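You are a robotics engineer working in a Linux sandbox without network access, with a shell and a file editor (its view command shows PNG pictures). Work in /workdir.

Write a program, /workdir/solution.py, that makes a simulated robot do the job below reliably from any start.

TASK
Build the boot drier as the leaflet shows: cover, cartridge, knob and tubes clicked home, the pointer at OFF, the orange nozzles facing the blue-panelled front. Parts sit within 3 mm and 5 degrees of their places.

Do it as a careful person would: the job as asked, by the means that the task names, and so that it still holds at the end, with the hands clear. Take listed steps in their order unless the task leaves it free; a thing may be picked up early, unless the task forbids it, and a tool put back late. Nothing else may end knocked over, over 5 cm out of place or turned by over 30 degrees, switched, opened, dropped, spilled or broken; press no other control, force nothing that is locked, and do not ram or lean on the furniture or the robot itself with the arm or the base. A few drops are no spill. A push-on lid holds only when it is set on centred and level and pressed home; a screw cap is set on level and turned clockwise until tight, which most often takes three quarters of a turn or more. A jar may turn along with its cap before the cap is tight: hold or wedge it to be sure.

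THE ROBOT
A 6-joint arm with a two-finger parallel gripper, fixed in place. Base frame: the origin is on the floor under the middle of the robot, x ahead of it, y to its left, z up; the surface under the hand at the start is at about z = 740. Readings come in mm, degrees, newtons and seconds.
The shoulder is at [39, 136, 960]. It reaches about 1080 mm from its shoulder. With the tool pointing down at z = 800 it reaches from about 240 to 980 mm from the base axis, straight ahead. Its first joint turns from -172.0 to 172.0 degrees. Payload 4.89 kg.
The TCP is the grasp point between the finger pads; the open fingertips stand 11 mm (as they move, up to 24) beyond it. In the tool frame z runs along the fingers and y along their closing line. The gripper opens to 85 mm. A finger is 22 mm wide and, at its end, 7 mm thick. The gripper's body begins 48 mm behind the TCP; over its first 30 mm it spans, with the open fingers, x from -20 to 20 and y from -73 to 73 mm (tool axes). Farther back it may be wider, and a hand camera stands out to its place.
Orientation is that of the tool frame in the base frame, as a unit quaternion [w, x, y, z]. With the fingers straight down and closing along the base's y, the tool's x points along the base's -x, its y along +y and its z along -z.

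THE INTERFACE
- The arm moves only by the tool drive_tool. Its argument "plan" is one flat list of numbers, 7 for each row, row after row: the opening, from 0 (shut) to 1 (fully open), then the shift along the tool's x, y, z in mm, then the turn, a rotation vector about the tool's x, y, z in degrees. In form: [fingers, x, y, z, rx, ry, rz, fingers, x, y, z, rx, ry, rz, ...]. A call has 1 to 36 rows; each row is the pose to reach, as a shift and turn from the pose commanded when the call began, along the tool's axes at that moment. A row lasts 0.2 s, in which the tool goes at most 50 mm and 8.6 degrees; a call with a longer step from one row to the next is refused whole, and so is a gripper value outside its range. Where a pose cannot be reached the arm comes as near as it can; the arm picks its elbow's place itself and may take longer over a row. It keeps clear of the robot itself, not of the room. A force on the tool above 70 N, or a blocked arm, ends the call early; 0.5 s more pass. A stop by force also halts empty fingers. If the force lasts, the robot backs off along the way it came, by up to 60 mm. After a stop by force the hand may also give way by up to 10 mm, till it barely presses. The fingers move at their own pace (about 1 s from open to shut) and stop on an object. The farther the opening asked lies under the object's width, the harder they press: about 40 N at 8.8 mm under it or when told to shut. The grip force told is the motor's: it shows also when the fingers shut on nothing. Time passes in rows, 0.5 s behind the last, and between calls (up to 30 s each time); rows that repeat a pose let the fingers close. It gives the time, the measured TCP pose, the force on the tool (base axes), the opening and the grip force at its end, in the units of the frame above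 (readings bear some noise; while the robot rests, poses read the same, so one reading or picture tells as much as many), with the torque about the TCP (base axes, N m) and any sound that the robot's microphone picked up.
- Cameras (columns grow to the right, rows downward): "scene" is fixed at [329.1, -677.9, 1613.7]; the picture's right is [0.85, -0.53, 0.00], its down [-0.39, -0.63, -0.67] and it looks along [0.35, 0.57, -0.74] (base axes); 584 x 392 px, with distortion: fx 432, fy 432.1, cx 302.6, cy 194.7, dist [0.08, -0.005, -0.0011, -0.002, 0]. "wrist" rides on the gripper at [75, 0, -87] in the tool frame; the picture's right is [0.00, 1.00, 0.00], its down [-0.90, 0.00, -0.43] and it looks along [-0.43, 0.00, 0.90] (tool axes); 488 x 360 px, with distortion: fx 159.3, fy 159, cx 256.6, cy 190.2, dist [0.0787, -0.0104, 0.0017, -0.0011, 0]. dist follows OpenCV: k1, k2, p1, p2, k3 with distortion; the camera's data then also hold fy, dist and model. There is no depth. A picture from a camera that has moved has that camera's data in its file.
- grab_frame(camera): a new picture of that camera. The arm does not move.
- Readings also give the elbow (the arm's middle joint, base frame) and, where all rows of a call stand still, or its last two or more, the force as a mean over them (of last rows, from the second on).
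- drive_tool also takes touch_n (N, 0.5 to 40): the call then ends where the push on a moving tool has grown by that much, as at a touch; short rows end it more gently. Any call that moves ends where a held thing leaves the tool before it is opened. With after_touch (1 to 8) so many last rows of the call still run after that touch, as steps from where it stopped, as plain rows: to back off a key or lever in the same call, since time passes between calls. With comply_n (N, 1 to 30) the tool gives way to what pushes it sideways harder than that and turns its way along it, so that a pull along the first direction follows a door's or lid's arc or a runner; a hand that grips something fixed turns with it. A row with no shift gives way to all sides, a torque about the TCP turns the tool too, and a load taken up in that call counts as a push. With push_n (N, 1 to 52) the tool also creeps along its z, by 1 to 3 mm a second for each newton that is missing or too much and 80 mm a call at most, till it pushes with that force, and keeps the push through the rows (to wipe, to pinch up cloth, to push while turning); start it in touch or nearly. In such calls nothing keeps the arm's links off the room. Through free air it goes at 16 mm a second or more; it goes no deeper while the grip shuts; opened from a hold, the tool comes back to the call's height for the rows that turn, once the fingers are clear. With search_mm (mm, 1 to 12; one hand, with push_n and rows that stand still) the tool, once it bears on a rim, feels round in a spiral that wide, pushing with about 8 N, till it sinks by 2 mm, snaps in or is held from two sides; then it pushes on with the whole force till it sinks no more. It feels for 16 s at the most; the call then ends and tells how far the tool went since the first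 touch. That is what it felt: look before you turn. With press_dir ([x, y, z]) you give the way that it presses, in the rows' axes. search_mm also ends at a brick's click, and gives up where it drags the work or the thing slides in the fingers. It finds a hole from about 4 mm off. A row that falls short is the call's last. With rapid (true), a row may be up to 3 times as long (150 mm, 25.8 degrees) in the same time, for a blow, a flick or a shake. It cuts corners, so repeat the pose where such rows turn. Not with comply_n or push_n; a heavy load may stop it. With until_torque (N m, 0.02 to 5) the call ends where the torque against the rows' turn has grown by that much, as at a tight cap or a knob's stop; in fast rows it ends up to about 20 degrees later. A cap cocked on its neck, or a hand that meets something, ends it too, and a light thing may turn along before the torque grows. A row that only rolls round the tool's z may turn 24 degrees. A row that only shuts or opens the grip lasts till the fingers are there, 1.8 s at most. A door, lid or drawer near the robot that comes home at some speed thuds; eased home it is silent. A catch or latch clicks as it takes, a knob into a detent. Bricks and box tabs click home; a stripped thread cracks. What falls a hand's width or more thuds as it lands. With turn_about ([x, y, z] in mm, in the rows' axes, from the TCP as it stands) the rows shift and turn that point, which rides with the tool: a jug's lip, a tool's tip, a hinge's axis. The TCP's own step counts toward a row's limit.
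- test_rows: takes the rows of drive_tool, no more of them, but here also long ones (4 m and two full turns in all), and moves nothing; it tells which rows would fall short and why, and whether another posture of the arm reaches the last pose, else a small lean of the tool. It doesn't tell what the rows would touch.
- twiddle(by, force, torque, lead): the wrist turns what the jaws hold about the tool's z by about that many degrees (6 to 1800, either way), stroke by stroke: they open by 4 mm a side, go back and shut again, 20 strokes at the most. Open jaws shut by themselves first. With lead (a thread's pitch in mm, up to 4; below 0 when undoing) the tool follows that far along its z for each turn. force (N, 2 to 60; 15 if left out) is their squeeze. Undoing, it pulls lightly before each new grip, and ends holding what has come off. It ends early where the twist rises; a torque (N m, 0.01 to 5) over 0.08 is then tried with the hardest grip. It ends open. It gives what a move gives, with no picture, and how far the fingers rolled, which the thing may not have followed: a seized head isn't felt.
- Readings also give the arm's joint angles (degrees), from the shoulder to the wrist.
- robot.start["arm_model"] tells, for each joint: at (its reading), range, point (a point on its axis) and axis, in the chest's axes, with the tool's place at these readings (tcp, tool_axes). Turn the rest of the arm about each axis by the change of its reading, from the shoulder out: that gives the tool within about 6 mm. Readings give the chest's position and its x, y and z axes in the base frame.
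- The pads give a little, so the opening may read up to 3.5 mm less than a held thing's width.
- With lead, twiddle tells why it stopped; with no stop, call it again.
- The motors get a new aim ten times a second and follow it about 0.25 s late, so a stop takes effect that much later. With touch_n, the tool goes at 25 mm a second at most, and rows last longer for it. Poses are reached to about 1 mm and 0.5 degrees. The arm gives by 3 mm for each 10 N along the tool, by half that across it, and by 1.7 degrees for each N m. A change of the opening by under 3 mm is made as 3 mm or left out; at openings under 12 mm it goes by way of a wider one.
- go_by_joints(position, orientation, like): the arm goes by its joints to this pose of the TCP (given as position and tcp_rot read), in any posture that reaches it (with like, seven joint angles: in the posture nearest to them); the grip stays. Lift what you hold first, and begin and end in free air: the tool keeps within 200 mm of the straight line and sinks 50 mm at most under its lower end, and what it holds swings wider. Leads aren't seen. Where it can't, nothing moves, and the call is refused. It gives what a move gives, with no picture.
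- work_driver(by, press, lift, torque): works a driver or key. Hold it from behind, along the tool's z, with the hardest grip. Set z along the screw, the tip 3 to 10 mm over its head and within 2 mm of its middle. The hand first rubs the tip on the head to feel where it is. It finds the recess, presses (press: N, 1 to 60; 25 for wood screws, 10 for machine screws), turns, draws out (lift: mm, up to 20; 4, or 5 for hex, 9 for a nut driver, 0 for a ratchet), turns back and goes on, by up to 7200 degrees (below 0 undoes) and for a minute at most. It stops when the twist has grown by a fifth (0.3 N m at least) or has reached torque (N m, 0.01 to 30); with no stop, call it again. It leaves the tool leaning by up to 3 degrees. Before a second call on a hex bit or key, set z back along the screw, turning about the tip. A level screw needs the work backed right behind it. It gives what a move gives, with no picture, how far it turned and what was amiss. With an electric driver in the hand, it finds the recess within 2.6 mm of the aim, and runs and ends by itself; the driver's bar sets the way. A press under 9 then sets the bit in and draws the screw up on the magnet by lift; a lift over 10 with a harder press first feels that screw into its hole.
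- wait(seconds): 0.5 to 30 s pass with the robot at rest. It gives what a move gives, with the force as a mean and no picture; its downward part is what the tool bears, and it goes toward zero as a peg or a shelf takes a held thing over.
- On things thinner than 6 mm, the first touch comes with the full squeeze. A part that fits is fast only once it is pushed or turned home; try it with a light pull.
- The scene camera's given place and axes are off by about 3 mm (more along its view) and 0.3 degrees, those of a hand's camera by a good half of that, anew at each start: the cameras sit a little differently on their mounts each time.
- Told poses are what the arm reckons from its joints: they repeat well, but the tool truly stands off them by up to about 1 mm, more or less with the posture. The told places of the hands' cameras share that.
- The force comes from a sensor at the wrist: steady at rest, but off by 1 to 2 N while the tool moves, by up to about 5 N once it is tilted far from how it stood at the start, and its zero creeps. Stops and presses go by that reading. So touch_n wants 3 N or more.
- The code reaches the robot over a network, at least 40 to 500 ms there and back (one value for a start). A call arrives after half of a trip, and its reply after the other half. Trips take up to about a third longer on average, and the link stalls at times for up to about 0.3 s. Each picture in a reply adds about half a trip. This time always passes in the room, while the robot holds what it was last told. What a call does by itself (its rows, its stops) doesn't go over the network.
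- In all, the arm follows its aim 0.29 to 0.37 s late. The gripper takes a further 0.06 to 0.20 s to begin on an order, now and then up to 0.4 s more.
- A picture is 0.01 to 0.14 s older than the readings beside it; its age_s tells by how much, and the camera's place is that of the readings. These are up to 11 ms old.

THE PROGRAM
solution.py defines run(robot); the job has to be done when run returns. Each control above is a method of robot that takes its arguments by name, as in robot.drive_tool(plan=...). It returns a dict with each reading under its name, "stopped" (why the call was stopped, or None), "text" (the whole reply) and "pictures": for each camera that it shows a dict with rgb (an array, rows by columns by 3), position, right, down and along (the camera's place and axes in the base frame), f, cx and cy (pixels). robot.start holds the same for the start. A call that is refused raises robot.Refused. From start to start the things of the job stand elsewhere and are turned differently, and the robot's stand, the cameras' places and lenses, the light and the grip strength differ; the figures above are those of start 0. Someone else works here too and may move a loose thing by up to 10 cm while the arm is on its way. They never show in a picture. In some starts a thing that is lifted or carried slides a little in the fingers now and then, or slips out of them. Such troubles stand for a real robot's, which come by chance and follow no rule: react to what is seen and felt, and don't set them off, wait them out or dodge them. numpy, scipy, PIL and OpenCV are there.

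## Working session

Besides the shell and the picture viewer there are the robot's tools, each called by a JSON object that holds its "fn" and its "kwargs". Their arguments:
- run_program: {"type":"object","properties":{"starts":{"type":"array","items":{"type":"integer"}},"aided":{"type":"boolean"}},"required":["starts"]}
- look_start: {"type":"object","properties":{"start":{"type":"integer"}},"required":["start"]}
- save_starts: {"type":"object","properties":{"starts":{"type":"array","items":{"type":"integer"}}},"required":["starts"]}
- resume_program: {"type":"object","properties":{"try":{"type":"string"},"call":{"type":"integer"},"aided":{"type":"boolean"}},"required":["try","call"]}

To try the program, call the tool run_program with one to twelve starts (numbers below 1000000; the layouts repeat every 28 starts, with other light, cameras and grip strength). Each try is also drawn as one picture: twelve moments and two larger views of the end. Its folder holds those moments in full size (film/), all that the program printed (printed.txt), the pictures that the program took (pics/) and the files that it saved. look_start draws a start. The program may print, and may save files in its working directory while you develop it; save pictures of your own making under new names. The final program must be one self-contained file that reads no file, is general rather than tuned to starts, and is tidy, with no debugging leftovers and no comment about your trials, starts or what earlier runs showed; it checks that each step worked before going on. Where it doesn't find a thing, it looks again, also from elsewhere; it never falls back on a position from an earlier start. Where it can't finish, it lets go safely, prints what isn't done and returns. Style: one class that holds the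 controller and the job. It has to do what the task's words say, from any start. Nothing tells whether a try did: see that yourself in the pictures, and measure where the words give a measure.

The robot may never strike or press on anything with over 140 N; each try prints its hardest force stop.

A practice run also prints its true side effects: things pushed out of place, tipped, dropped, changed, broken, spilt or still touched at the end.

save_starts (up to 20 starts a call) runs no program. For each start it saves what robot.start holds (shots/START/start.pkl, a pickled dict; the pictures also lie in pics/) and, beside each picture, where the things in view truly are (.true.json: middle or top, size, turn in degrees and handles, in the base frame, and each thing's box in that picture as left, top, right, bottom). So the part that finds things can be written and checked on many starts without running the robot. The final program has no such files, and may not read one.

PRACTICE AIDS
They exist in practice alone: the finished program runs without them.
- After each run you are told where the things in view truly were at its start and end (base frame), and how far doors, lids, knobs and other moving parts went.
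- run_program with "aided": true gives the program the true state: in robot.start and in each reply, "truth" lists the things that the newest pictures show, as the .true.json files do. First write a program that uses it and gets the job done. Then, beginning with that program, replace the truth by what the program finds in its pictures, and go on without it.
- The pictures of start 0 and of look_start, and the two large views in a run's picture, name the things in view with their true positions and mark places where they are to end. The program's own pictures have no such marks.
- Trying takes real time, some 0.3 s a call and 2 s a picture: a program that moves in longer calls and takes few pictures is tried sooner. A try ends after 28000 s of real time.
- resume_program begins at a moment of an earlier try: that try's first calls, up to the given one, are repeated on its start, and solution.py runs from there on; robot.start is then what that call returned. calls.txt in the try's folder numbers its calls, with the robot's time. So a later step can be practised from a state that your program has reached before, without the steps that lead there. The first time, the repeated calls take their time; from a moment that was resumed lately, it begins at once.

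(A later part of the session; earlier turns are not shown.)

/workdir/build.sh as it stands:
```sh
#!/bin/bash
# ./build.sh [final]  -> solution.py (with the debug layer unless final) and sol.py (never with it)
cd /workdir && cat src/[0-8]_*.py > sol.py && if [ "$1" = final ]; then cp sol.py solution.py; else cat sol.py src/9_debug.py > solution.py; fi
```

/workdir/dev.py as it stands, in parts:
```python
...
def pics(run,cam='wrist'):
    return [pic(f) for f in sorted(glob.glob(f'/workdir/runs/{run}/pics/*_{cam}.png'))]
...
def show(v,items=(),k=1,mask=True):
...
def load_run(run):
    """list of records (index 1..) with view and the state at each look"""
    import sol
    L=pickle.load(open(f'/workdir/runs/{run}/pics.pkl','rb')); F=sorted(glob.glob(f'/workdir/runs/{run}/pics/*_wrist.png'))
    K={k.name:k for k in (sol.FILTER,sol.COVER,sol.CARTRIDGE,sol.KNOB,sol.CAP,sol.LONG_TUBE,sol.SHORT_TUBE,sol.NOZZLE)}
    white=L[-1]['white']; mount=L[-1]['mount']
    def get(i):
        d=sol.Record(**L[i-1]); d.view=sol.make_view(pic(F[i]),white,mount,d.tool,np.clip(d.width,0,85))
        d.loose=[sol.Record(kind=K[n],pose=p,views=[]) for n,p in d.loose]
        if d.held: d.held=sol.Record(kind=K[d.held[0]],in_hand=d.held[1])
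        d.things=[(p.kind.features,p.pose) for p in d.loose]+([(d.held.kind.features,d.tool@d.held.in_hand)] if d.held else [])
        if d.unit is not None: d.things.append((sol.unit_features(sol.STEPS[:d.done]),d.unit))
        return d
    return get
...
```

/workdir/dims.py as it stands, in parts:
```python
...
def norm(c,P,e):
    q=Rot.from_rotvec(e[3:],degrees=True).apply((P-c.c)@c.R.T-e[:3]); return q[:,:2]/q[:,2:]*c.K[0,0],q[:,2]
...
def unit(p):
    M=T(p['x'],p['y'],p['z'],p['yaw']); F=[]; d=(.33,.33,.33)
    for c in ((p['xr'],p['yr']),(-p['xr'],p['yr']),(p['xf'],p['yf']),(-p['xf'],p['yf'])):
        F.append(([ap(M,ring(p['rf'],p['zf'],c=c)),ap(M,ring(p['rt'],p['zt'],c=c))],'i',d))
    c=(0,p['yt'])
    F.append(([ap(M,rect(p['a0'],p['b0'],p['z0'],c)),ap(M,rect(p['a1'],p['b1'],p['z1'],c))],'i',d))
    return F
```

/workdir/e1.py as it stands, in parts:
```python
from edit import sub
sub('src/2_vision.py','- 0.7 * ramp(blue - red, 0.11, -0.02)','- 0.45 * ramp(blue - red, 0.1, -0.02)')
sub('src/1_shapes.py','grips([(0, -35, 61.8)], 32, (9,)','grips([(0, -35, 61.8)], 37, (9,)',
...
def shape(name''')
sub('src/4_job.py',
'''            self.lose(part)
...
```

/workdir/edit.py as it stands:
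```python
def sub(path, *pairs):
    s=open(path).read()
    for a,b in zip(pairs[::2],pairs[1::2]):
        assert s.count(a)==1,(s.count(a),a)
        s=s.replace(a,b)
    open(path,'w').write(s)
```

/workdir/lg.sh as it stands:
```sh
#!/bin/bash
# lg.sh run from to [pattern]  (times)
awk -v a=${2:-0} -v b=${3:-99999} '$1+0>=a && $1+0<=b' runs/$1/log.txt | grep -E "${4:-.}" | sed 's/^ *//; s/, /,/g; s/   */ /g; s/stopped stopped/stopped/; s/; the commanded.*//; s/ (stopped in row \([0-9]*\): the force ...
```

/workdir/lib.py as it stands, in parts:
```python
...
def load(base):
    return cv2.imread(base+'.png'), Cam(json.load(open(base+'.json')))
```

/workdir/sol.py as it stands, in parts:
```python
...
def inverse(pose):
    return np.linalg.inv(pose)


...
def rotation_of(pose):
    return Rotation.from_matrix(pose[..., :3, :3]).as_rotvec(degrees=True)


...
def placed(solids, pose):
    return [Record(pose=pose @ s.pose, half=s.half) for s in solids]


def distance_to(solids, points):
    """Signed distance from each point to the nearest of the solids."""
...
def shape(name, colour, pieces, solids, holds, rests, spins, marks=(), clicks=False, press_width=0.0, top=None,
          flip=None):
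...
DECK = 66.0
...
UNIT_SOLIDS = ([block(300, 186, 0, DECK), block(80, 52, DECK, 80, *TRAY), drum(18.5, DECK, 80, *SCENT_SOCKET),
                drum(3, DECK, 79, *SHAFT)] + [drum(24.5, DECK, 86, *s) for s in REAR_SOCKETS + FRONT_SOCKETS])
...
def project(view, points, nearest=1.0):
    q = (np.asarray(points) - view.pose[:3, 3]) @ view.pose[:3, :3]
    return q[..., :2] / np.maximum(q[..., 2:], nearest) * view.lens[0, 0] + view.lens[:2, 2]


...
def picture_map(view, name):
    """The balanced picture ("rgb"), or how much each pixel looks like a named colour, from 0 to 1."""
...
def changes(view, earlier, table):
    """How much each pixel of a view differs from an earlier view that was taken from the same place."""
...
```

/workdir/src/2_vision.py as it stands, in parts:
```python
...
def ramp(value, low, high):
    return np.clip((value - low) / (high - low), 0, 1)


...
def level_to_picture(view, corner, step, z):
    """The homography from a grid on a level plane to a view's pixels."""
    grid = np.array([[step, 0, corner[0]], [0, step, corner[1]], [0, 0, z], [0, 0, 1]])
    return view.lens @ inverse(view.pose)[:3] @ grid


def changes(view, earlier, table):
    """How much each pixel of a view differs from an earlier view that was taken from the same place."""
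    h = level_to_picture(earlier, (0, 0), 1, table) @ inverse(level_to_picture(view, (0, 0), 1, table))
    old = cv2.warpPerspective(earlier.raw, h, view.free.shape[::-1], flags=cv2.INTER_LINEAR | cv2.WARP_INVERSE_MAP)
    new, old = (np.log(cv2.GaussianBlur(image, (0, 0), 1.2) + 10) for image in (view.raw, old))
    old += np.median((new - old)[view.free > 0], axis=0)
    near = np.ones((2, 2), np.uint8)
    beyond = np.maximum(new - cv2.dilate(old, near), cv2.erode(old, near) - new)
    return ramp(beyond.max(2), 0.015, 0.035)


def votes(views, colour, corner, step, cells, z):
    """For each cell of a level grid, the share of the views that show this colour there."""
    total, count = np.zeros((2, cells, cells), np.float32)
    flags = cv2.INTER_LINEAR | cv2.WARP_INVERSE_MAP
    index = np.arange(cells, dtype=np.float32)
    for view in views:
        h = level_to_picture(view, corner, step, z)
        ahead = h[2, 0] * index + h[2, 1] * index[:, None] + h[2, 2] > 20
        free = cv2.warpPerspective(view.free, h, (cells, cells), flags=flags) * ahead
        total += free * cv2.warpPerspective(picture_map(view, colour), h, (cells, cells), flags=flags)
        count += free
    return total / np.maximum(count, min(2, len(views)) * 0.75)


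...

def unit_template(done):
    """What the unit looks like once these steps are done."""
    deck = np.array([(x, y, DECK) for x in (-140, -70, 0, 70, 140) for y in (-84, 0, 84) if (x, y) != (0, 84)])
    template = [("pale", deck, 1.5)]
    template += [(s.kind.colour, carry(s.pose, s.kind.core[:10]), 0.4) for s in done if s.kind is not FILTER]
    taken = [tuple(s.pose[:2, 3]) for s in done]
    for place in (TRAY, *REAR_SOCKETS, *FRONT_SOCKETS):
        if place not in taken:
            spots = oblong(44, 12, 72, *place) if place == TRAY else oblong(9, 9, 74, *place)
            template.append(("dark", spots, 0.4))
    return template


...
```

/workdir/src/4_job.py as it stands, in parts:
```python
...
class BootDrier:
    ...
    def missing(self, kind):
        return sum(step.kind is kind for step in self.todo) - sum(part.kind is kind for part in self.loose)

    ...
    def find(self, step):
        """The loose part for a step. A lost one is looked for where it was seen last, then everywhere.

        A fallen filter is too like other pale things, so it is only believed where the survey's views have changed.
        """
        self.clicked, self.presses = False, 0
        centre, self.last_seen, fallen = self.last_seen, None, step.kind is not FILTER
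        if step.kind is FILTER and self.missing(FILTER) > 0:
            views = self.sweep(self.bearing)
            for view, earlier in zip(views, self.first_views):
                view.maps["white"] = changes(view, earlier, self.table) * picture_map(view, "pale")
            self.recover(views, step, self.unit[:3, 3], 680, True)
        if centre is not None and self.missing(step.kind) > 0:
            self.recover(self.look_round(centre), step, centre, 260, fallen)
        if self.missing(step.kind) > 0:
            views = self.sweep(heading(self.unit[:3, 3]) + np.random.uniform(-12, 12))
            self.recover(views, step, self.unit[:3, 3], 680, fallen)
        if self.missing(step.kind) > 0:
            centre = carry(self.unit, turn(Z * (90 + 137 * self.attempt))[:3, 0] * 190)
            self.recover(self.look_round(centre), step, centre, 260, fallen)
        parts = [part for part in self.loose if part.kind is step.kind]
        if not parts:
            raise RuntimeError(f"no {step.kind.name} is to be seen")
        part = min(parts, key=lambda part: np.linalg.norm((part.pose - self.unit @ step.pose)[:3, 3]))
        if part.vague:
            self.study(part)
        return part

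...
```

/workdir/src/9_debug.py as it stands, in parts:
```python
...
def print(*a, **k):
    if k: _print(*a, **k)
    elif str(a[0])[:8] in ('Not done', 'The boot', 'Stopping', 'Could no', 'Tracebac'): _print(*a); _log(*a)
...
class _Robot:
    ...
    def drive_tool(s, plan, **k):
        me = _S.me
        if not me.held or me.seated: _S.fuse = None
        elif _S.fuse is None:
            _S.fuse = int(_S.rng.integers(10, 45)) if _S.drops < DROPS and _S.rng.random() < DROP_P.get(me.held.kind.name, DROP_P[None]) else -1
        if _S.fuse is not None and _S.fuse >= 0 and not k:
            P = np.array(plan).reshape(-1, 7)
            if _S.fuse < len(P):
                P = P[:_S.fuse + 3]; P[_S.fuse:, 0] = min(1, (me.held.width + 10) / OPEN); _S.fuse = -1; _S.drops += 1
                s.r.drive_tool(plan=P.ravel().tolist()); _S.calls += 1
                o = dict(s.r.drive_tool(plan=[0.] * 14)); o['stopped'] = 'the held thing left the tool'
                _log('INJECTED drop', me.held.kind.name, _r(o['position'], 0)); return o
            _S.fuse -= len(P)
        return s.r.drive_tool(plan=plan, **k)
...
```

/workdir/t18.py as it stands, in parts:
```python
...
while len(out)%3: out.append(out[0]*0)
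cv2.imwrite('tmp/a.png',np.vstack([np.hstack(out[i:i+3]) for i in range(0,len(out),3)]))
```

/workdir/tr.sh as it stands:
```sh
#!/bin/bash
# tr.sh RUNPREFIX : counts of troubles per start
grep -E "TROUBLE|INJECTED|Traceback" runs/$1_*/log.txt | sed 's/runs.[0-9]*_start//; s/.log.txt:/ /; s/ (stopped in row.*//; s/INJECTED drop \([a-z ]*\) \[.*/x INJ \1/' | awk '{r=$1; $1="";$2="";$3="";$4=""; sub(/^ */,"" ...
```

```bash
cd /workdir && python3 - <<'EOF'
from edit import sub
sub('src/4_job.py','if centre is not None and self.missing(step.kind) > 0:','if centre is not None and len(self.loose) < len(self.todo):')
EOF
sed -i 's/_S.fuse = int(_S.rng.integers(10, 45))/_S.fuse = int(_S.rng.integers(8, 28))/' src/9_debug.py; ./build.sh
```

```text
(no output)
```

{"fn": "run_program", "kwargs": {"starts": [50,53,54,55,56,57,58,59,60,61], "aided": true}}

```text
start 50: the program ran to its end; ended at 248 s after 87 calls; force stops 0; side effects: none; picture: runs/028_start50/film.png
truly, at the start (base frame, mm): blower unit middle [526.0, 525.0, 783.0], turned -41.0 degrees; orange boot nozzle middle [307.0, 770.0, 788.0], turned -44.0 degrees; orange boot nozzle middle [758.0, 349.0, 788.0], turned -45.0 degrees; yellow glove cap middle [260.0, 515.0, 767.0], turned 31.0 degrees; yellow glove cap middle [618.0, 640.0, 767.0], turned 123.0 degrees; air filter middle [623.0, 144.0, 751.0], turned 14.0 degrees; long tube middle [372.0, 836.0, 822.0], turned -44.0 degrees; long tube middle [823.0, 414.0, 822.0], turned -45.0 degrees; short tube middle [425.0, 784.0, 792.0], turned -44.0 degrees; short tube middle [771.0, 467.0, 792.0], turned -45.0 degrees; blue filter cover middle [254.0, 667.0, 762.0], turned 175.0 degrees; green scent cartridge middle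 [651.0, 347.0, 763.0], turned 172.0 degrees; timer knob middle [612.0, 308.0, 758.0], turned -45.0 degrees; handle board middle [806.0, 127.0, 813.0], turned 45.0 degrees; long green panel middle [834.0, 99.0, 769.0], turned 45.0 degrees; long green panel middle [863.0, 71.0, 769.0], turned 45.0 degrees
truly, at the end (base frame, mm): blower unit middle [523.0, 518.0, 783.0], turned -41.0 degrees; orange boot nozzle middle [307.0, 770.0, 788.0], turned -44.0 degrees; orange boot nozzle middle [758.0, 349.0, 788.0], turned -45.0 degrees; yellow glove cap middle [260.0, 515.0, 767.0], turned 31.0 degrees; yellow glove cap middle [618.0, 640.0, 767.0], turned 123.0 degrees; air filter middle [552.0, 551.0, 817.0], turned 139.0 degrees; long tube middle [372.0, 836.0, 822.0], turned -44.0 degrees; long tube middle [823.0, 414.0, 822.0], turned -45.0 degrees; short tube middle [425.0, 784.0, 792.0], turned -44.0 degrees; short tube middle [771.0, 467.0, 792.0], turned -45.0 degrees; blue filter cover middle [254.0, 667.0, 762.0], turned 175.0 degrees; green scent cartridge middle [651.0, 347.0, 763.0], turned 172.0 degrees; timer knob middle [612.0, 308.0, 758.0], turned -45.0 degrees; leaflet middle [727.0, 727.0, 873.0], turned -45.0 degrees; filter board middle [716.0, 359.0, 752.0], turned -45.0 degrees; cover board middle [318.0, 728.0, 752.0], turned -44.0 degrees

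start 53: the program ran to its end; ended at 180 s after 65 calls; force stops 0; side effects: none; picture: runs/028_start53/film.png
truly, at the start (base frame, mm): blower unit middle [526.0, -107.0, 783.0], turned 176.0 degrees; orange boot nozzle middle [616.0, 129.0, 788.0], turned -89.0 degrees; orange boot nozzle middle [578.0, -471.0, 788.0], turned -98.0 degrees; yellow glove cap middle [745.0, 243.0, 767.0], turned -94.0 degrees; yellow glove cap middle [740.0, -43.0, 767.0], turned 11.0 degrees; air filter middle [419.0, -459.0, 759.0], turned -159.0 degrees; long tube middle [708.0, 130.0, 822.0], turned -89.0 degrees; long tube middle [669.0, -485.0, 822.0], turned -98.0 degrees; short tube middle [709.0, 56.0, 792.0], turned -89.0 degrees; short tube middle [680.0, -412.0, 792.0], turned -98.0 degrees; blue filter cover middle [483.0, 71.0, 762.0], turned 42.0 degrees; green scent cartridge middle [527.0, -389.0, 771.0], turned -98.0 degrees; timer knob middle [441.0, -381.0, 758.0], turned 116.0 degrees
truly, at the end (base frame, mm): blower unit middle [526.0, -107.0, 783.0], turned 176.0 degrees; orange boot nozzle middle [616.0, 129.0, 788.0], turned -89.0 degrees; orange boot nozzle middle [578.0, -471.0, 788.0], turned -98.0 degrees; yellow glove cap middle [745.0, 243.0, 767.0], turned -94.0 degrees; yellow glove cap middle [740.0, -43.0, 767.0], turned 11.0 degrees; air filter middle [523.0, -151.0, 817.0], turned 177.0 degrees; long tube middle [708.0, 130.0, 822.0], turned -89.0 degrees; long tube middle [669.0, -485.0, 822.0], turned -98.0 degrees; short tube middle [709.0, 56.0, 792.0], turned -89.0 degrees; short tube middle [680.0, -412.0, 792.0], turned -98.0 degrees; blue filter cover middle [483.0, 71.0, 762.0], turned 42.0 degrees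; green scent cartridge middle [527.0, -389.0, 771.0], turned -98.0 degrees; timer knob middle [441.0, -381.0, 758.0], turned 116.0 degrees; cover board middle [593.0, 91.0, 752.0], turned -89.0 degrees; filter board middle [561.0, -431.0, 752.0], turned -98.0 degrees; leaflet middle [918.0, -181.0, 873.0], turned -89.0 degrees

start 54: the program ran to its end; ended at 215 s after 80 calls; force stops 0; side effects: none; picture: runs/028_start54/film.png
truly, at the start (base frame, mm): blower unit middle [557.0, -209.0, 783.0], turned 7.0 degrees; orange boot nozzle middle [560.0, 68.0, 788.0], turned -88.0 degrees; orange boot nozzle middle [600.0, -559.0, 788.0], turned -82.0 degrees; yellow glove cap middle [786.0, 143.0, 767.0], turned 118.0 degrees; yellow glove cap middle [347.0, -246.0, 767.0], turned 180.0 degrees; air filter middle [596.0, -448.0, 758.0], turned 35.0 degrees; long tube middle [652.0, 71.0, 822.0], turned -88.0 degrees; long tube middle [692.0, -546.0, 822.0], turned -82.0 degrees; short tube middle [655.0, -3.0, 792.0], turned -88.0 degrees; short tube middle [682.0, -473.0, 792.0], turned -82.0 degrees; blue filter cover middle [439.0, 28.0, 762.0], turned -88.0 degrees; green scent cartridge middle [528.0, -494.0, 771.0], turned -82.0 degrees; timer knob middle [451.0, -495.0, 758.0], turned 50.0 degrees; blue side brush middle [550.0, 171.0, 773.0], turned -90.0 degrees; blue side brush middle [550.0, 259.0, 773.0], turned -90.0 degrees; side brush board middle [550.0, 215.0, 755.0], turned -90.0 degrees
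truly, at the end (base frame, mm): blower unit middle [557.0, -209.0, 783.0], turned 7.0 degrees; orange boot nozzle middle [560.0, 68.0, 788.0], turned -88.0 degrees; orange boot nozzle middle [600.0, -559.0, 788.0], turned -82.0 degrees; yellow glove cap middle [786.0, 143.0, 767.0], turned 118.0 degrees; yellow glove cap middle [347.0, -246.0, 767.0], turned 180.0 degrees; air filter middle [552.0, -164.0, 817.0], turned 7.0 degrees; long tube middle [652.0, 71.0, 822.0], turned -88.0 degrees; long tube middle [692.0, -546.0, 822.0], turned -82.0 degrees; short tube middle [655.0, -3.0, 792.0], turned -88.0 degrees; short tube middle [682.0, -473.0, 792.0], turned -82.0 degrees; blue filter cover middle [439.0, 28.0, 762.0], turned -88.0 degrees; green scent cartridge middle [528.0, -494.0, 771.0], turned -82.0 degrees; timer knob middle [451.0, -495.0, 758.0], turned 50.0 degrees; cover board middle [539.0, 31.0, 752.0], turned -88.0 degrees; leaflet middle [843.0, -240.0, 873.0], turned -90.0 degrees; blue side brush middle [550.0, 171.0, 773.0], turned -90.0 degrees

start 55: the program ran to its end; ended at 709 s after 267 calls; force stops 0; side effects: wj scrubber leaflet was pushed out of place; picture: runs/028_start55/film.png
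truly, at the start (base frame, mm): blower unit middle [491.0, -155.0, 783.0], turned -2.0 degrees; orange boot nozzle middle [637.0, 92.0, 788.0], turned -98.0 degrees; orange boot nozzle middle [541.0, -418.0, 788.0], turned -85.0 degrees; yellow glove cap middle [724.0, -259.0, 767.0], turned -153.0 degrees; yellow glove cap middle [711.0, -469.0, 767.0], turned -175.0 degrees; air filter middle [502.0, -537.0, 751.0], turned 145.0 degrees; long tube middle [728.0, 79.0, 822.0], turned -98.0 degrees; long tube middle [633.0, -410.0, 822.0], turned -85.0 degrees; short tube middle [717.0, 6.0, 792.0], turned -98.0 degrees; short tube middle [626.0, -336.0, 792.0], turned -85.0 degrees; blue filter cover middle [520.0, 55.0, 762.0], turned 147.0 degrees; green scent cartridge middle [472.0, -350.0, 771.0], turned -85.0 degrees; timer knob middle [404.0, -343.0, 758.0], turned -4.0 degrees; blue side brush middle [550.0, 221.0, 773.0], turned -90.0 degrees; cover board middle [609.0, 59.0, 752.0], turned -98.0 degrees; blue side brush middle [550.0, 309.0, 773.0], turned -90.0 degrees
truly, at the end (base frame, mm): blower unit middle [491.0, -155.0, 783.0], turned -2.0 degrees; orange boot nozzle middle [637.0, 92.0, 788.0], turned -98.0 degrees; orange boot nozzle middle [541.0, -418.0, 788.0], turned -85.0 degrees; yellow glove cap middle [724.0, -259.0, 767.0], turned -153.0 degrees; yellow glove cap middle [711.0, -469.0, 767.0], turned -175.0 degrees; air filter middle [514.0, -163.0, 817.0], turned 174.0 degrees; long tube middle [728.0, 79.0, 822.0], turned -98.0 degrees; long tube middle [633.0, -410.0, 822.0], turned -85.0 degrees; short tube middle [717.0, 6.0, 792.0], turned -98.0 degrees; short tube middle [626.0, -336.0, 792.0], turned -85.0 degrees;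 blue filter cover middle [520.0, 55.0, 762.0], turned 147.0 degrees; green scent cartridge middle [472.0, -350.0, 771.0], turned -85.0 degrees; timer knob middle [404.0, -343.0, 758.0], turned -4.0 degrees; mud bar middle [723.0, 511.0, 778.0], turned -89.0 degrees; bar holder middle [723.0, 511.0, 751.0], turned -88.0 degrees; scrubber frame middle [565.0, 510.0, 801.0], turned -90.0 degrees

start 56: the program ran to its end; ended at 359 s after 120 calls; force stops 0; side effects: none; picture: runs/028_start56/film.png
truly, at the start (base frame, mm): blower unit middle [554.0, -160.0, 783.0], turned 178.0 degrees; orange boot nozzle middle [646.0, 159.0, 788.0], turned -80.0 degrees; orange boot nozzle middle [737.0, -482.0, 788.0], turned -91.0 degrees; yellow glove cap middle [807.0, -101.0, 767.0], turned -11.0 degrees; yellow glove cap middle [459.0, -324.0, 767.0], turned -93.0 degrees; air filter middle [758.0, -396.0, 759.0], turned 55.0 degrees; long tube middle [736.0, 176.0, 822.0], turned -80.0 degrees; long tube middle [829.0, -484.0, 822.0], turned -91.0 degrees; short tube middle [750.0, 103.0, 792.0], turned -80.0 degrees; short tube middle [831.0, -410.0, 792.0], turned -91.0 degrees; blue filter cover middle [539.0, 106.0, 762.0], turned -53.0 degrees; green scent cartridge middle [664.0, -412.0, 763.0], turned -136.0 degrees; timer knob middle [606.0, -405.0, 758.0], turned -91.0 degrees
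truly, at the end (base frame, mm): blower unit middle [554.0, -160.0, 783.0], turned 178.0 degrees; orange boot nozzle middle [646.0, 159.0, 788.0], turned -80.0 degrees; orange boot nozzle middle [737.0, -482.0, 788.0], turned -91.0 degrees; yellow glove cap middle [807.0, -101.0, 767.0], turned -11.0 degrees; yellow glove cap middle [459.0, -324.0, 767.0], turned -93.0 degrees; air filter middle [552.0, -204.0, 817.0], turned 178.0 degrees; long tube middle [736.0, 176.0, 822.0], turned -80.0 degrees; long tube middle [829.0, -484.0, 822.0], turned -91.0 degrees; short tube middle [750.0, 103.0, 792.0], turned -80.0 degrees; short tube middle [831.0, -410.0, 792.0], turned -91.0 degrees; blue filter cover middle [539.0, 106.0, 762.0], turned -53.0 degrees; green scent cartridge middle [666.0, -414.0, 763.0], turned -64.0 degrees; timer knob middle [606.0, -405.0, 758.0], turned -91.0 degrees; filter board middle [715.0, -444.0, 752.0], turned -91.0 degrees; handle board middle [610.0, -630.0, 813.0], turned 0.0 degrees; cover board middle [630.0, 118.0, 752.0], turned -80.0 degrees

start 57: the program ran to its end; ended at 764 s after 242 calls; force stops 0; side effects: none; picture: runs/028_start57/film.png
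truly, at the start (base frame, mm): blower unit middle [516.0, -500.0, 783.0], turned -134.0 degrees; orange boot nozzle middle [741.0, -326.0, 788.0], turned -135.0 degrees; orange boot nozzle middle [349.0, -758.0, 788.0], turned -135.0 degrees; yellow glove cap middle [377.0, -364.0, 767.0], turned -41.0 degrees; yellow glove cap middle [196.0, -462.0, 767.0], turned 72.0 degrees; air filter middle [296.0, -812.0, 751.0], turned 111.0 degrees; long tube middle [806.0, -391.0, 822.0], turned -135.0 degrees; long tube middle [414.0, -823.0, 822.0], turned -135.0 degrees; short tube middle [753.0, -443.0, 792.0], turned -135.0 degrees; short tube middle [467.0, -771.0, 792.0], turned -135.0 degrees; blue filter cover middle [628.0, -265.0, 762.0], turned -135.0 degrees; green scent cartridge middle [354.0, -676.0, 763.0], turned 33.0 degrees; timer knob middle [308.0, -612.0, 758.0], turned -135.0 degrees; blue side brush middle [793.0, -197.0, 773.0], turned -135.0 degrees; blue side brush middle [855.0, -135.0, 773.0], turned -135.0 degrees
truly, at the end (base frame, mm): blower unit middle [515.0, -499.0, 783.0], turned -134.0 degrees; orange boot nozzle middle [741.0, -326.0, 788.0], turned -135.0 degrees; orange boot nozzle middle [349.0, -758.0, 788.0], turned -135.0 degrees; yellow glove cap middle [377.0, -364.0, 767.0], turned -41.0 degrees; yellow glove cap middle [196.0, -462.0, 767.0], turned 72.0 degrees; air filter middle [547.0, -531.0, 817.0], turned 46.0 degrees; long tube middle [806.0, -391.0, 822.0], turned -135.0 degrees; long tube middle [414.0, -823.0, 822.0], turned -135.0 degrees; short tube middle [753.0, -443.0, 792.0], turned -135.0 degrees; short tube middle [467.0, -771.0, 792.0], turned -135.0 degrees; blue filter cover middle [628.0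, -265.0, 762.0], turned -135.0 degrees; green scent cartridge middle [354.0, -676.0, 763.0], turned 33.0 degrees; timer knob middle [308.0, -612.0, 758.0], turned -135.0 degrees; cover board middle [699.0, -336.0, 752.0], turned -135.0 degrees; leaflet middle [771.0, -667.0, 873.0], turned -137.0 degrees; filter board middle [359.0, -716.0, 752.0], turned -135.0 degrees

start 58: the program ran to its end; ended at 247 s after 94 calls; force stops 0; side effects: none; picture: runs/028_start58/film.png
truly, at the start (base frame, mm): blower unit middle [496.0, -287.0, 783.0], turned -162.0 degrees; orange boot nozzle middle [591.0, 21.0, 788.0], turned -86.0 degrees; orange boot nozzle middle [630.0, -632.0, 788.0], turned -98.0 degrees; yellow glove cap middle [580.0, -45.0, 775.0], turned 37.0 degrees; yellow glove cap middle [548.0, -618.0, 775.0], turned -87.0 degrees; air filter middle [329.0, -526.0, 751.0], turned 91.0 degrees; long tube middle [683.0, 28.0, 822.0], turned -86.0 degrees; long tube middle [721.0, -646.0, 822.0], turned -98.0 degrees; short tube middle [688.0, -46.0, 792.0], turned -86.0 degrees; short tube middle [732.0, -572.0, 792.0], turned -98.0 degrees; blue filter cover middle [471.0, -25.0, 762.0], turned -86.0 degrees; green scent cartridge middle [579.0, -550.0, 771.0], turned -98.0 degrees; timer knob middle [509.0, -539.0, 758.0], turned -98.0 degrees
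truly, at the end (base frame, mm): blower unit middle [496.0, -286.0, 783.0], turned -162.0 degrees; orange boot nozzle middle [591.0, 21.0, 788.0], turned -86.0 degrees; orange boot nozzle middle [630.0, -632.0, 788.0], turned -98.0 degrees; yellow glove cap middle [580.0, -45.0, 775.0], turned 37.0 degrees; yellow glove cap middle [548.0, -618.0, 775.0], turned -87.0 degrees; air filter middle [509.0, -328.0, 817.0], turned 18.0 degrees; long tube middle [683.0, 28.0, 822.0], turned -86.0 degrees; long tube middle [721.0, -646.0, 822.0], turned -98.0 degrees; short tube middle [688.0, -46.0, 792.0], turned -86.0 degrees; short tube middle [732.0, -572.0, 792.0], turned -98.0 degrees; blue filter cover middle [471.0, -25.0, 762.0], turned -86.0 degrees; green scent cartridge middle [579.0, -550.0, 771.0], turned -98.0 degrees; timer knob middle [509.0, -539.0, 758.0], turned -98.0 degrees; filter board middle [613.0, -592.0, 752.0], turned -98.0 degrees; cover board middle [571.0, -18.0, 752.0], turned -86.0 degrees; leaflet middle [879.0, -300.0, 873.0], turned -90.0 degrees

start 59: the program ran to its end; ended at 170 s after 60 calls; force stops 0; side effects: none; picture: runs/028_start59/film.png
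truly, at the start (base frame, mm): blower unit middle [644.0, -303.0, 783.0], turned -90.0 degrees; orange boot nozzle middle [696.0, 19.0, 788.0], turned -85.0 degrees; orange boot nozzle middle [733.0, -589.0, 788.0], turned -90.0 degrees; yellow glove cap middle [484.0, -325.0, 767.0], turned -166.0 degrees; yellow glove cap middle [791.0, -316.0, 767.0], turned -43.0 degrees; air filter middle [428.0, -494.0, 751.0], turned -134.0 degrees; long tube middle [788.0, 26.0, 822.0], turned -85.0 degrees; long tube middle [825.0, -589.0, 822.0], turned -90.0 degrees; short tube middle [794.0, -47.0, 792.0], turned -85.0 degrees; short tube middle [825.0, -515.0, 792.0], turned -90.0 degrees; blue filter cover middle [592.0, -44.0, 762.0], turned 160.0 degrees; green scent cartridge middle [662.0, -530.0, 763.0], turned 79.0 degrees; timer knob middle [600.0, -515.0, 758.0], turned -90.0 degrees; blue side brush middle [650.0, 121.0, 773.0], turned -90.0 degrees; cover board middle [676.0, -20.0, 752.0], turned -85.0 degrees; blue side brush middle [650.0, 209.0, 773.0], turned -90.0 degrees
truly, at the end (base frame, mm): blower unit middle [644.0, -303.0, 783.0], turned -90.0 degrees; orange boot nozzle middle [696.0, 19.0, 788.0], turned -85.0 degrees; orange boot nozzle middle [733.0, -589.0, 788.0], turned -90.0 degrees; yellow glove cap middle [484.0, -325.0, 767.0], turned -166.0 degrees; yellow glove cap middle [791.0, -316.0, 767.0], turned -43.0 degrees; air filter middle [689.0, -304.0, 817.0], turned -90.0 degrees; long tube middle [788.0, 26.0, 822.0], turned -85.0 degrees; long tube middle [825.0, -589.0, 822.0], turned -90.0 degrees; short tube middle [794.0, -47.0, 792.0], turned -85.0 degrees; short tube middle [825.0, -515.0, 792.0], turned -90.0 degrees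; blue filter cover middle [592.0, -44.0, 762.0], turned 160.0 degrees; green scent cartridge middle [662.0, -530.0, 763.0], turned 79.0 degrees; timer knob middle [600.0, -515.0, 758.0], turned -90.0 degrees; filter board middle [710.0, -552.0, 752.0], turned -90.0 degrees; leaflet middle [979.0, -300.0, 873.0], turned -90.0 degrees; cover board middle [676.0, -20.0, 752.0], turned -85.0 degrees

start 60: the program ran to its end; ended at 351 s after 121 calls; force stops 0; side effects: none; picture: runs/028_start60/film.png
truly, at the start (base frame, mm): blower unit middle [538.0, -196.0, 783.0], turned 177.0 degrees; orange boot nozzle middle [590.0, 103.0, 788.0], turned -81.0 degrees; orange boot nozzle middle [522.0, -436.0, 788.0], turned -83.0 degrees; yellow glove cap middle [909.0, 60.0, 767.0], turned -114.0 degrees; yellow glove cap middle [781.0, -533.0, 767.0], turned -21.0 degrees; air filter middle [562.0, -546.0, 751.0], turned 17.0 degrees; long tube middle [681.0, 118.0, 822.0], turned -81.0 degrees; long tube middle [614.0, -425.0, 822.0], turned -83.0 degrees; short tube middle [693.0, 45.0, 792.0], turned -81.0 degrees; short tube middle [605.0, -351.0, 792.0], turned -83.0 degrees; blue filter cover middle [487.0, 43.0, 762.0], turned -148.0 degrees; green scent cartridge middle [451.0, -370.0, 771.0], turned -83.0 degrees; timer knob middle [382.0, -378.0, 758.0], turned -83.0 degrees; filter board middle [495.0, -402.0, 752.0], turned -83.0 degrees; leaflet middle [807.0, -257.0, 873.0], turned -90.0 degrees
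truly, at the end (base frame, mm): blower unit middle [539.0, -197.0, 783.0], turned 177.0 degrees; orange boot nozzle middle [590.0, 103.0, 788.0], turned -81.0 degrees; orange boot nozzle middle [522.0, -436.0, 788.0], turned -83.0 degrees; yellow glove cap middle [909.0, 60.0, 767.0], turned -114.0 degrees; yellow glove cap middle [781.0, -533.0, 767.0], turned -21.0 degrees; air filter middle [536.0, -241.0, 817.0], turned -3.0 degrees; long tube middle [681.0, 118.0, 822.0], turned -81.0 degrees; long tube middle [614.0, -425.0, 822.0], turned -83.0 degrees; short tube middle [693.0, 45.0, 792.0], turned -81.0 degrees; short tube middle [605.0, -351.0, 792.0], turned -83.0 degrees; blue filter cover middle [487.0, 43.0, 762.0], turned -148.0 degrees; green scent cartridge middle [451.0, -370.0, 771.0], turned -83.0 degrees; timer knob middle [382.0, -378.0, 758.0], turned -83.0 degrees; filter board middle [495.0, -402.0, 752.0], turned -83.0 degrees; leaflet middle [807.0, -257.0, 873.0], turned -90.0 degrees; cover board middle [574.0, 63.0, 752.0], turned -81.0 degrees

start 61: the program ran to its end; ended at 247 s after 90 calls; force stops 0; side effects: none; picture: runs/028_start61/film.png
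truly, at the start (base frame, mm): blower unit middle [532.0, -165.0, 783.0], turned 177.0 degrees; orange boot nozzle middle [564.0, 73.0, 788.0], turned -89.0 degrees; orange boot nozzle middle [604.0, -432.0, 788.0], turned -93.0 degrees; yellow glove cap middle [752.0, 43.0, 767.0], turned 36.0 degrees; yellow glove cap middle [351.0, -502.0, 767.0], turned 15.0 degrees; air filter middle [526.0, -474.0, 757.0], turned 90.0 degrees; long tube middle [657.0, 74.0, 822.0], turned -89.0 degrees; long tube middle [696.0, -436.0, 822.0], turned -93.0 degrees; short tube middle [657.0, 0.0, 792.0], turned -89.0 degrees; short tube middle [699.0, -362.0, 792.0], turned -93.0 degrees; blue filter cover middle [442.0, 35.0, 762.0], turned -89.0 degrees; green scent cartridge middle [545.0, -355.0, 771.0], turned -93.0 degrees; timer knob middle [475.0, -352.0, 758.0], turned -93.0 degrees; cover board middle [542.0, 36.0, 752.0], turned -89.0 degrees; filter board middle [583.0, -394.0, 752.0], turned -93.0 degrees; leaflet middle [857.0, -234.0, 873.0], turned -93.0 degrees
truly, at the end (base frame, mm): blower unit middle [532.0, -165.0, 783.0], turned 177.0 degrees; orange boot nozzle middle [564.0, 73.0, 788.0], turned -89.0 degrees; orange boot nozzle middle [604.0, -432.0, 788.0], turned -93.0 degrees; yellow glove cap middle [752.0, 43.0, 767.0], turned 36.0 degrees; yellow glove cap middle [351.0, -502.0, 767.0], turned 15.0 degrees; air filter middle [529.0, -210.0, 817.0], turned 177.0 degrees; long tube middle [657.0, 74.0, 822.0], turned -89.0 degrees; long tube middle [696.0, -436.0, 822.0], turned -93.0 degrees; short tube middle [657.0, 0.0, 792.0], turned -89.0 degrees; short tube middle [699.0, -362.0, 792.0], turned -93.0 degrees; blue filter cover middle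 [442.0, 35.0, 762.0], turned -89.0 degrees; green scent cartridge middle [545.0, -355.0, 771.0], turned -93.0 degrees; timer knob middle [475.0, -352.0, 758.0], turned -93.0 degrees; filter board middle [583.0, -394.0, 752.0], turned -93.0 degrees; cover board middle [542.0, 36.0, 752.0], turned -89.0 degrees; leaflet middle [857.0, -234.0, 873.0], turned -93.0 degrees
```

```bash
cd /workdir; ./tr.sh 028; W=200 ./lg.sh 028_start55 60 800 'seat|TROUBLE|INJ|stock|stopped|study|DRAG|plan|inspect|closed' | head -40
```

```text
50: 1x INJ filter; 1x filter slipped out of fingers; 
53: 1x INJ filter; 1x filter slipped out of fingers; 
54: 1x INJ filter; 1x filter slipped out of fingers; 
55: 1x INJ filter; 1x filter slipped out of fingers; 7x filter is not where it was; 
56: 1x INJ filter; 1x filter slipped out of fingers; 
57: 1x INJ filter; 1x filter slipped out of fingers; 2x filter is not where it was; 2x there was no room to take filter; 
58: 1x fingers did not close on filter; 
59: 1x INJ filter; 1x filter slipped out of fingers; 
60: 1x INJ filter; 1x filter slipped out of fingers; 
61: 1x INJ filter; 1x filter slipped out of fingers; 
88.7 c31 inspect p12 filter [0.83,0.83,0.51,0.83,0.83,0.5,0.86] moved [0.2,-0.1,0.1] err [-1.8,-1.0,0.4] yaw -0.1 tilt 0.0/0
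96.3 c34 closed 44.1
100.5 c37 INJECTED drop filter [491.0,-111.0,975.0]
105.8 c38 stopped the held thing left the tool
107.4 c39 TROUBLE the filter slipped out of the fingers
133.3 c58 stock p20 []
175.3 c66 stock p23 []
202.5 c85 stock p31 [('filter',[793.0,507.0,751.0],0,'err [278.9,669.7,-65.7] yaw -80.3 tilt 0.0/0')]
202.5 c85 plan filter tcp [0.0,-0.0,32.7] w44 lean 0 effort 2 joints [26.0,70.0,33.0,-0.0,-0.0,-112.0] direct 0.9s
232.6 c90 inspect p32 filter [0.23,0.23,0.22,0.23,0.23,0.22,0.14] moved [0.0,0.0,0.0] err [278.9,669.7,-65.7] yaw -80.3 tilt 0.0/0
232.6 c90 TROUBLE the filter is not where it was
260.7 c108 stock p40 [('filter',[460.0,-161.0,825.0],79,'err [-53.5,1.6,7.5] yaw -136.1 tilt 79.1/0')]
311.9 c120 study p43 filter best 0.44 moved [26.5,0.4,-7.2] err [-27.1,2.0,0.3] yaw -0.2 tilt 0.0/0
311.9 c120 plan filter tcp [-0.0,-0.0,26.1] w72 lean 0 effort 3 joints [-38.0,12.0,129.0,0.0,-0.0,-59.0] direct 1.0s
328.9 c124 inspect p44 filter [0.42,0.42,0.42,0.42,0.42] moved [0.0,0.0,0.0] err [-27.1,2.0,0.3] yaw -0.2 tilt 0.0/0
328.9 c124 TROUBLE the filter is not where it was
358.5 c144 stock p52 [('filter',[1066.0,519.0,850.0],143,'err [552.0,682.3,33.2] yaw -139.8 tilt 142.5/0')]
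403.5 c153 study p55 filter best 0.22 moved [0.0,0.0,0.0] err [552.0,682.3,33.2] yaw -139.8 tilt 142.5/0
403.5 c153 TROUBLE the filter is not where it was
437.1 c172 stock p63 [('filter',[805.0,462.0,828.0],71,'err [290.9,624.9,10.6] yaw -126.9 tilt 71.5/0')]
474.4 c180 study p66 filter best 0.4 moved [0.0,0.0,0.0] err [290.9,624.9,10.6] yaw -126.9 tilt 71.5/0
474.4 c180 TROUBLE the filter is not where it was
505.7 c198 stock p74 [('filter',[811.0,555.0,823.0],63,'err [296.7,717.8,6.1] yaw -169.1 tilt 63.2/0')]
554.4 c209 study p77 filter best 0.57 moved [3.1,-1.6,4.9] err [299.9,716.2,11.0] yaw 100.8 tilt 129.0/0
554.4 c209 plan filter tcp [0.0,8.1,14.0] w72 lean 39 effort 7 joints [32.0,61.0,60.0,-36.0,-15.0,-23.0] STOPOVER 5.6s
575.1 c213 inspect p78 filter [0.37,0.26,0.36,0.26,0.19] moved [0.0,0.0,0.0] err [299.9,716.2,11.0] yaw 100.8 tilt 129.0/0
575.1 c213 TROUBLE the filter is not where it was
603.1 c232 stock p86 [('filter',[820.0,506.0,883.0],151,'err [305.9,668.6,65.9] yaw -127.5 tilt 150.7/0')]
640.5 c240 study p89 filter best 0.41 moved [0.0,0.0,0.0] err [305.9,668.6,65.9] yaw -127.5 tilt 150.7/0
640.5 c240 TROUBLE the filter is not where it was
673.0 c259 stock p97 [('filter',[823.0,512.0,879.0],24,'err [309.3,675.0,61.7] yaw 51.5 tilt 23.6/0')]
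708.3 c267 study p100 filter best 0.41 moved [0.0,0.0,0.0] err [309.3,675.0,61.7] yaw 51.5 tilt 23.6/0
708.3 c267 TROUBLE the filter is not where it was
```

```bash
cd /workdir && W=170 ./lg.sh 028_start57 60 800 'seat|TROUBLE|INJ|stock|stopped|study|DRAG|plan|inspect|closed' | head -50
```

```text
110.7 c32 inspect p12 filter [0.79,0.77,0.48,0.79,0.78,0.5,0.82] moved [0.8,-0.6,0.1] err [0.3,0.9,0.8] yaw 0.2 tilt 0.0/0
120.0 c35 closed 72.1
124.8 c38 INJECTED drop filter [548.0,-529.0,969.0]
132.0 c39 stopped the held thing left the tool
133.9 c40 TROUBLE the filter slipped out of the fingers
167.0 c59 stock p20 [('filter',[585.0,-626.0,777.0],90,'err [-0.5,1.9,0.6] yaw 47.4 tilt 90.0/90')]
230.7 c71 study p23 filter best 0.51 moved [0.3,-0.1,-0.0] err [-0.2,1.7,0.6] yaw 14.6 tilt 90.0/90
230.7 c71 plan filter tcp [-14.7,0.0,11.0] w44 lean 0 effort 2 joints [-59.0,56.0,59.0,-0.0,0.0,38.0] STOPOVER 8.7s
257.7 c75 inspect p24 filter [0.6,0.59,0.37,0.59,0.59,0.36,0.75] moved [0.1,-0.1,0.0] err [-0.1,1.6,0.6] yaw 8.9 tilt 90.0/90
266.3 c78 closed 44.0
293.5 c88 inspect p26 filter [0.58,0.48,0.39,0.59,0.49,0.4,0.48] moved [0.0,0.0,0.0] err [-0.3,0.5,-0.0] yaw -103.0 tilt 90.0/90
293.5 c88 TROUBLE the filter is not where it was
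326.0 c106 stock p34 []
364.8 c113 stock p37 []
397.6 c132 stock p45 [('filter',[1162.0,-175.0,760.0],0,'err [606.3,-75.6,-16.2] yaw -7.5 tilt 0.0/90')]
397.6 c132 DRAG from [1162.0,-175.0,760.0]
397.6 c132 DRAG end [706.0,-142.0,1121.0]
397.6 c132 TROUBLE there was no room to take the filter
439.0 c150 stock p53 [('filter',[1183.0,-708.0,771.0],90,'err [627.4,-609.4,-5.4] yaw -114.6 tilt 90.0/90')]
497.9 c161 study p56 filter best 0.47 moved [0.0,0.0,0.0] err [627.4,-609.4,-5.4] yaw -114.6 tilt 90.0/90
497.9 c161 TROUBLE the filter is not where it was
536.6 c181 stock p64 []
588.4 c190 stock p67 [('filter',[969.0,-750.0,752.0],0,'err [412.8,-650.9,-24.2] yaw 146.1 tilt 0.0/90')]
588.4 c190 DRAG from [969.0,-750.0,752.0]
588.4 c190 DRAG end [861.0,-415.0,991.0]
588.4 c190 TROUBLE there was no room to take the filter
630.2 c208 stock p75 [('filter',[555.0,-98.0,777.0],90,'err [-1.4,1.4,0.6] yaw -1.2 tilt 90.0/90')]
688.3 c219 study p78 filter best 0.66 moved [0.5,-0.3,0.0] err [-0.8,1.1,0.6] yaw 12.7 tilt 90.0/90
688.3 c219 plan filter tcp [9.3,-0.0,30.2] w44 lean 60 effort 13 joints [-51.0,34.0,115.0,44.0,46.0,-37.0] direct 1.1s
714.4 c224 inspect p79 filter [0.7,0.69,0.47,0.69,0.68,0.47,0.8] moved [0.4,-0.2,-0.0] err [-0.5,0.9,0.6] yaw -64.7 tilt 90.0/90
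722.7 c227 closed 44.0
757.8 c238 stopped in row 6: it sank and bears again,or is held from two sides
763.3 c242 seat p81 [0.54,0.47] aside 0.3 above -0.4 tilt 0.7 twist -0.3 err [-0.3,1.9,0.4] yaw 179.2 tilt 0.7/0
```

```bash
cd /workdir && cat > t49.py <<'EOF'
from sol import *; from dev import *
import sys
g=load_run(sys.argv[1]); n=int(sys.argv[2]); out=[]
t=[t for t in g(n+7).truth+g(n+3).truth+g(n+1).truth+g(n+5).truth if 'air filter' in t['name']][0]; print(t['centre'],t['tilt'])
table=g(n).unit[2,3]
for k in map(int,sys.argv[3:]):
    v,e=g(n+k).view,g(1+k).view
    c=changes(v,e,table); I=show(v,(),1,False); C=np.dstack([c*picture_map(v,'pale')*v.free,c*v.free*.6,c*picture_map(v,'pale')*v.free])*255
    u=project(v,np.array(t['centre'],float)); cv2.circle(C,tuple(u.astype(int)),30,(0,255,255))
    out.append(np.hstack([I,C.astype(np.uint8)])); print((v.told-e.told)[:3,3].round(1),rotation_of(inverse(v.told)@e.told).round(2))
cv2.imwrite('tmp/a.png',np.vstack(out))
EOF
python3 t49.py 028_start55 13 1 6
```

```text
[514.0, -163.0, 817.0] 0
[-0.7  1.   1. ] [0.25 0.09 0.02]
[ 1.6 -2.1  0.8] [-0.35 -0.29 -0.28]
```

View /workdir/tmp/a.png

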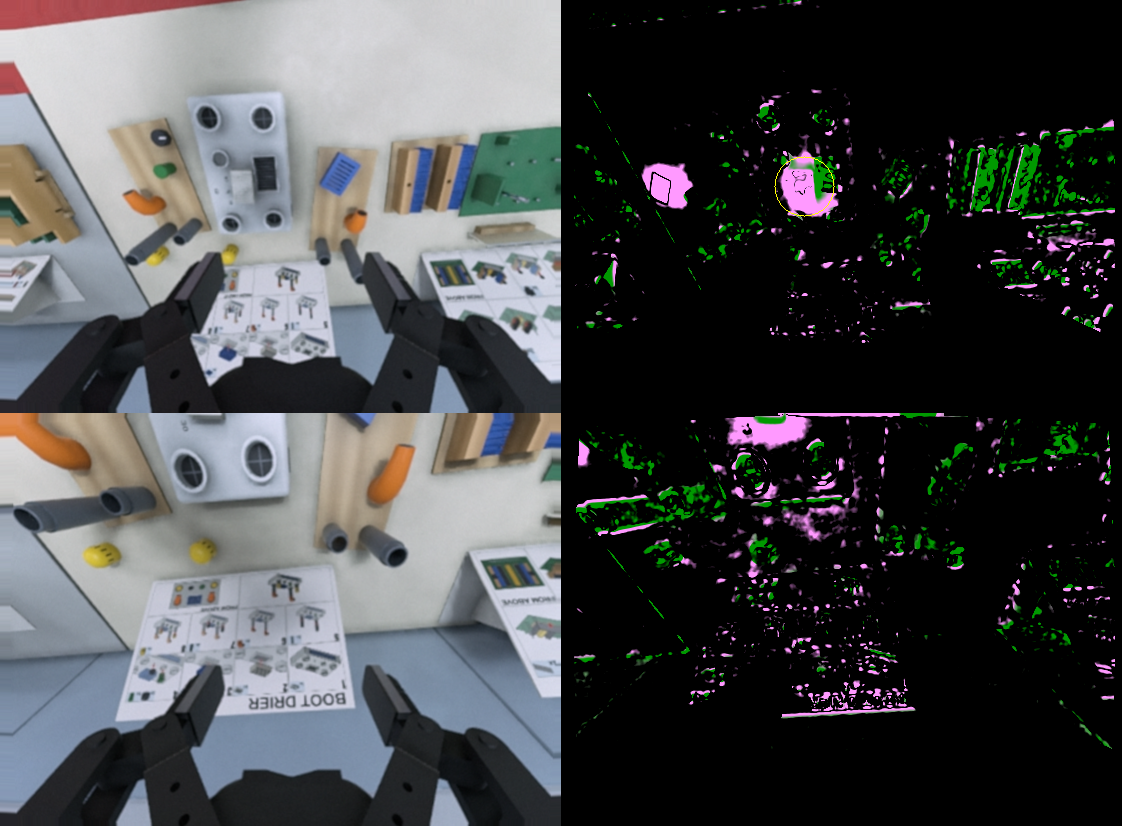

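```bash
cd /workdir && python3 - <<'EOF'
from edit import sub
s=open('src/2_vision.py').read()
a=s.index("def changes("); b=s.index("def votes(")
s=s[:a]+s[b:]
s=s.replace('''def unit_template(done):''','''def changed_places(views, earlier, unit):
    """Where on the table or the unit's deck the views differ from earlier ones from the same places; widest first."""
    table, step, cells = unit[2, 3], 5.0, 280
    for view, first in zip(views, earlier):
        h = level_to_picture(first, (0, 0), 1, table) @ inverse(level_to_picture(view, (0, 0), 1, table))
        old = cv2.warpPerspective(first.raw, h, view.free.shape[::-1], flags=cv2.INTER_LINEAR | cv2.WARP_INVERSE_MAP)
        change = np.log((cv2.GaussianBlur(view.raw, (0, 0), 1.5) + 25) / (cv2.GaussianBlur(old, (0, 0), 1.5) + 25))
        change = np.abs(change - np.median(change[view.free > 0], axis=0)).max(2)
        view.maps["changed"] = ramp(cv2.morphologyEx(cv2.medianBlur(change, 5), cv2.MORPH_OPEN, np.ones((7, 7))), 0.01, 0.05)
    corner = unit[:2, 3] - step * cells / 2
    grid = np.dstack([*np.meshgrid(*(corner + step * np.arange(cells)[:, None]).T), np.full((cells, cells), table + 11)])
    on_deck = distance_to(placed(UNIT_SOLIDS[:1], unit), grid) < 0
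    grid[on_deck, 2] += DECK
    low, high = (votes(views, "changed", corner, step, cells, table + z) for z in (11, 11 + DECK))
    share = cv2.GaussianBlur(np.where(on_deck, high, low), (0, 0), 4)
    peaks = (share == ndimage.maximum_filter(share, 15)) & (share > 0.2)
    return list(zip(share[peaks].round(2), grid[peaks].round()))


def unit_template(done):''')
open('src/2_vision.py','w').write(s)
EOF
./build.sh; cat > t50.py <<'EOF'
from sol import *; from dev import *
import re,glob
for run in sorted(glob.glob('runs/028_*')):
    r=run[5:]; g=load_run(r); first=[g(i) for i in range(1,9)]; N=len(pickle.load(open(run+'/pics.pkl','rb')))
    L=pickle.load(open(run+'/pics.pkl','rb')); n0=0
    for n in range(12,N-6):
        if all(np.linalg.norm((L[n-1+k]['tool']-first[k].tool)[:3,3])<8 for k in range(8)):
            t=[t for k in range(8) for t in L[n-1+k]['truth'] if 'air filter' in t['name']][-1]
            t0=[t for k in range(8) for t in L[k]['truth'] if 'air filter' in t['name']][-1]
            P=changed_places([g(n+k).view for k in range(8)],[f.view for f in first],g(n).unit)
            print(r,n,t['centre'],t['tilt'],[(float(s),'old' if np.linalg.norm(p-t0['centre'])<30 else (p-t['centre']).tolist()) for s,p in sorted(P,key=lambda p:-p[0])[:5]])
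            n0+=1
            if n0>1: break
EOF
python3 t50.py
```

```text
028_start50 13 [623.0, 149.0, 751.0] 0 [(0.8600000143051147, [-798.0, 1060.0, 0.0]), (0.5299999713897705, [2.0, 30.0, 0.0]), (0.36000001430511475, [52.0, 1025.0, 0.0]), (0.3100000023841858, [317.0, -130.0, 0.0]), (0.3100000023841858, [-473.0, 670.0, 0.0])]
028_start53 14 [523.0, -151.0, 817.0] 0 [(0.9800000190734863, 'old'), (0.8600000143051147, [-1.0, -1.0, 2.0]), (0.4399999976158142, [-411.0, 649.0, -64.0]), (0.3799999952316284, [49.0, 469.0, -64.0]), (0.33000001311302185, [114.0, 569.0, -64.0])]
028_start54 13 [597.0, -449.0, 759.0] 13 [(0.20999999344348907, [-44.0, 660.0, -8.0]), (0.20000000298023224, [636.0, -75.0, -8.0])]
028_start55 13 [514.0, -163.0, 817.0] 0 [(0.9800000190734863, 'old'), (0.8199999928474426, [-24.0, -4.0, 0.0]), (0.3199999928474426, [26.0, 426.0, -66.0]), (0.30000001192092896, [-34.0, -694.0, -66.0]), (0.30000001192092896, [1.0, -619.0, -66.0])]
028_start55 33 [514.0, -163.0, 817.0] 0 [(0.9800000190734863, 'old'), (0.949999988079071, [341.0, 561.0, -66.0]), (0.8799999952316284, [351.0, 701.0, -66.0]), (0.8199999928474426, [-24.0, -4.0, 0.0]), (0.5600000023841858, [571.0, 671.0, -66.0])]
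028_start56 13 [549.0, -292.0, 762.0] 90 [(0.9900000095367432, 'old'), (0.8999999761581421, [-1.0, -8.0, -11.0]), (0.3400000035762787, [154.0, 617.0, -11.0]), (0.3100000023841858, [59.0, 692.0, -11.0]), (0.3100000023841858, [654.0, 827.0, -11.0])]
028_start57 13 [586.0, -628.0, 776.0] 90 [(0.9200000166893005, 'old'), (0.8799999952316284, [14.0, -15.0, -24.0]), (0.7200000286102295, [624.0, 785.0, -24.0]), (0.7099999785423279, [534.0, 825.0, -24.0]), (0.47999998927116394, [-591.0, -300.0, -24.0])]
028_start57 27 [556.0, -99.0, 776.0] 90 [(0.9200000166893005, 'old'), (0.9200000166893005, [4.0, 1.0, -24.0]), (0.8199999928474426, [599.0, 296.0, -24.0]), (0.4699999988079071, [-546.0, -824.0, -24.0]), (0.3799999952316284, [374.0, -14.0, -24.0])]
028_start58 13 [387.0, -571.0, 751.0] 0 [(0.9100000262260437, [-1.0, 15.0, 0.0]), (0.3400000035762787, [154.0, 730.0, 0.0]), (0.30000001192092896, [174.0, 830.0, 0.0]), (0.28999999165534973, [224.0, 830.0, 0.0]), (0.2199999988079071, [219.0, 590.0, 0.0])]
028_start59 13 [689.0, -304.0, 817.0] 0 [(0.949999988079071, 'old'), (0.8600000143051147, [3.0, 1.0, 0.0]), (0.2800000011920929, [3.0, 466.0, -66.0]), (0.27000001072883606, [-42.0, 556.0, -66.0]), (0.25999999046325684, [513.0, 656.0, -66.0])]
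028_start60 13 [593.0, -543.0, 751.0] 180 [(0.9100000262260437, 'old'), (0.5799999833106995, [-55.0, -289.0, 0.0]), (0.3499999940395355, [-60.0, 816.0, 0.0]), (0.33000001311302185, [-20.0, 911.0, 0.0]), (0.3199999928474426, [-175.0, -199.0, 0.0])]
028_start61 13 [528.0, -459.0, 759.0] 0 [(0.8199999928474426, [4.0, 29.0, -7.0]), (0.4300000071525574, [-11.0, 729.0, -7.0]), (0.4099999964237213, [49.0, 814.0, -7.0]), (0.33000001311302185, [-26.0, -406.0, -7.0]), (0.3100000023841858, [-1.0, -336.0, -7.0])]
```

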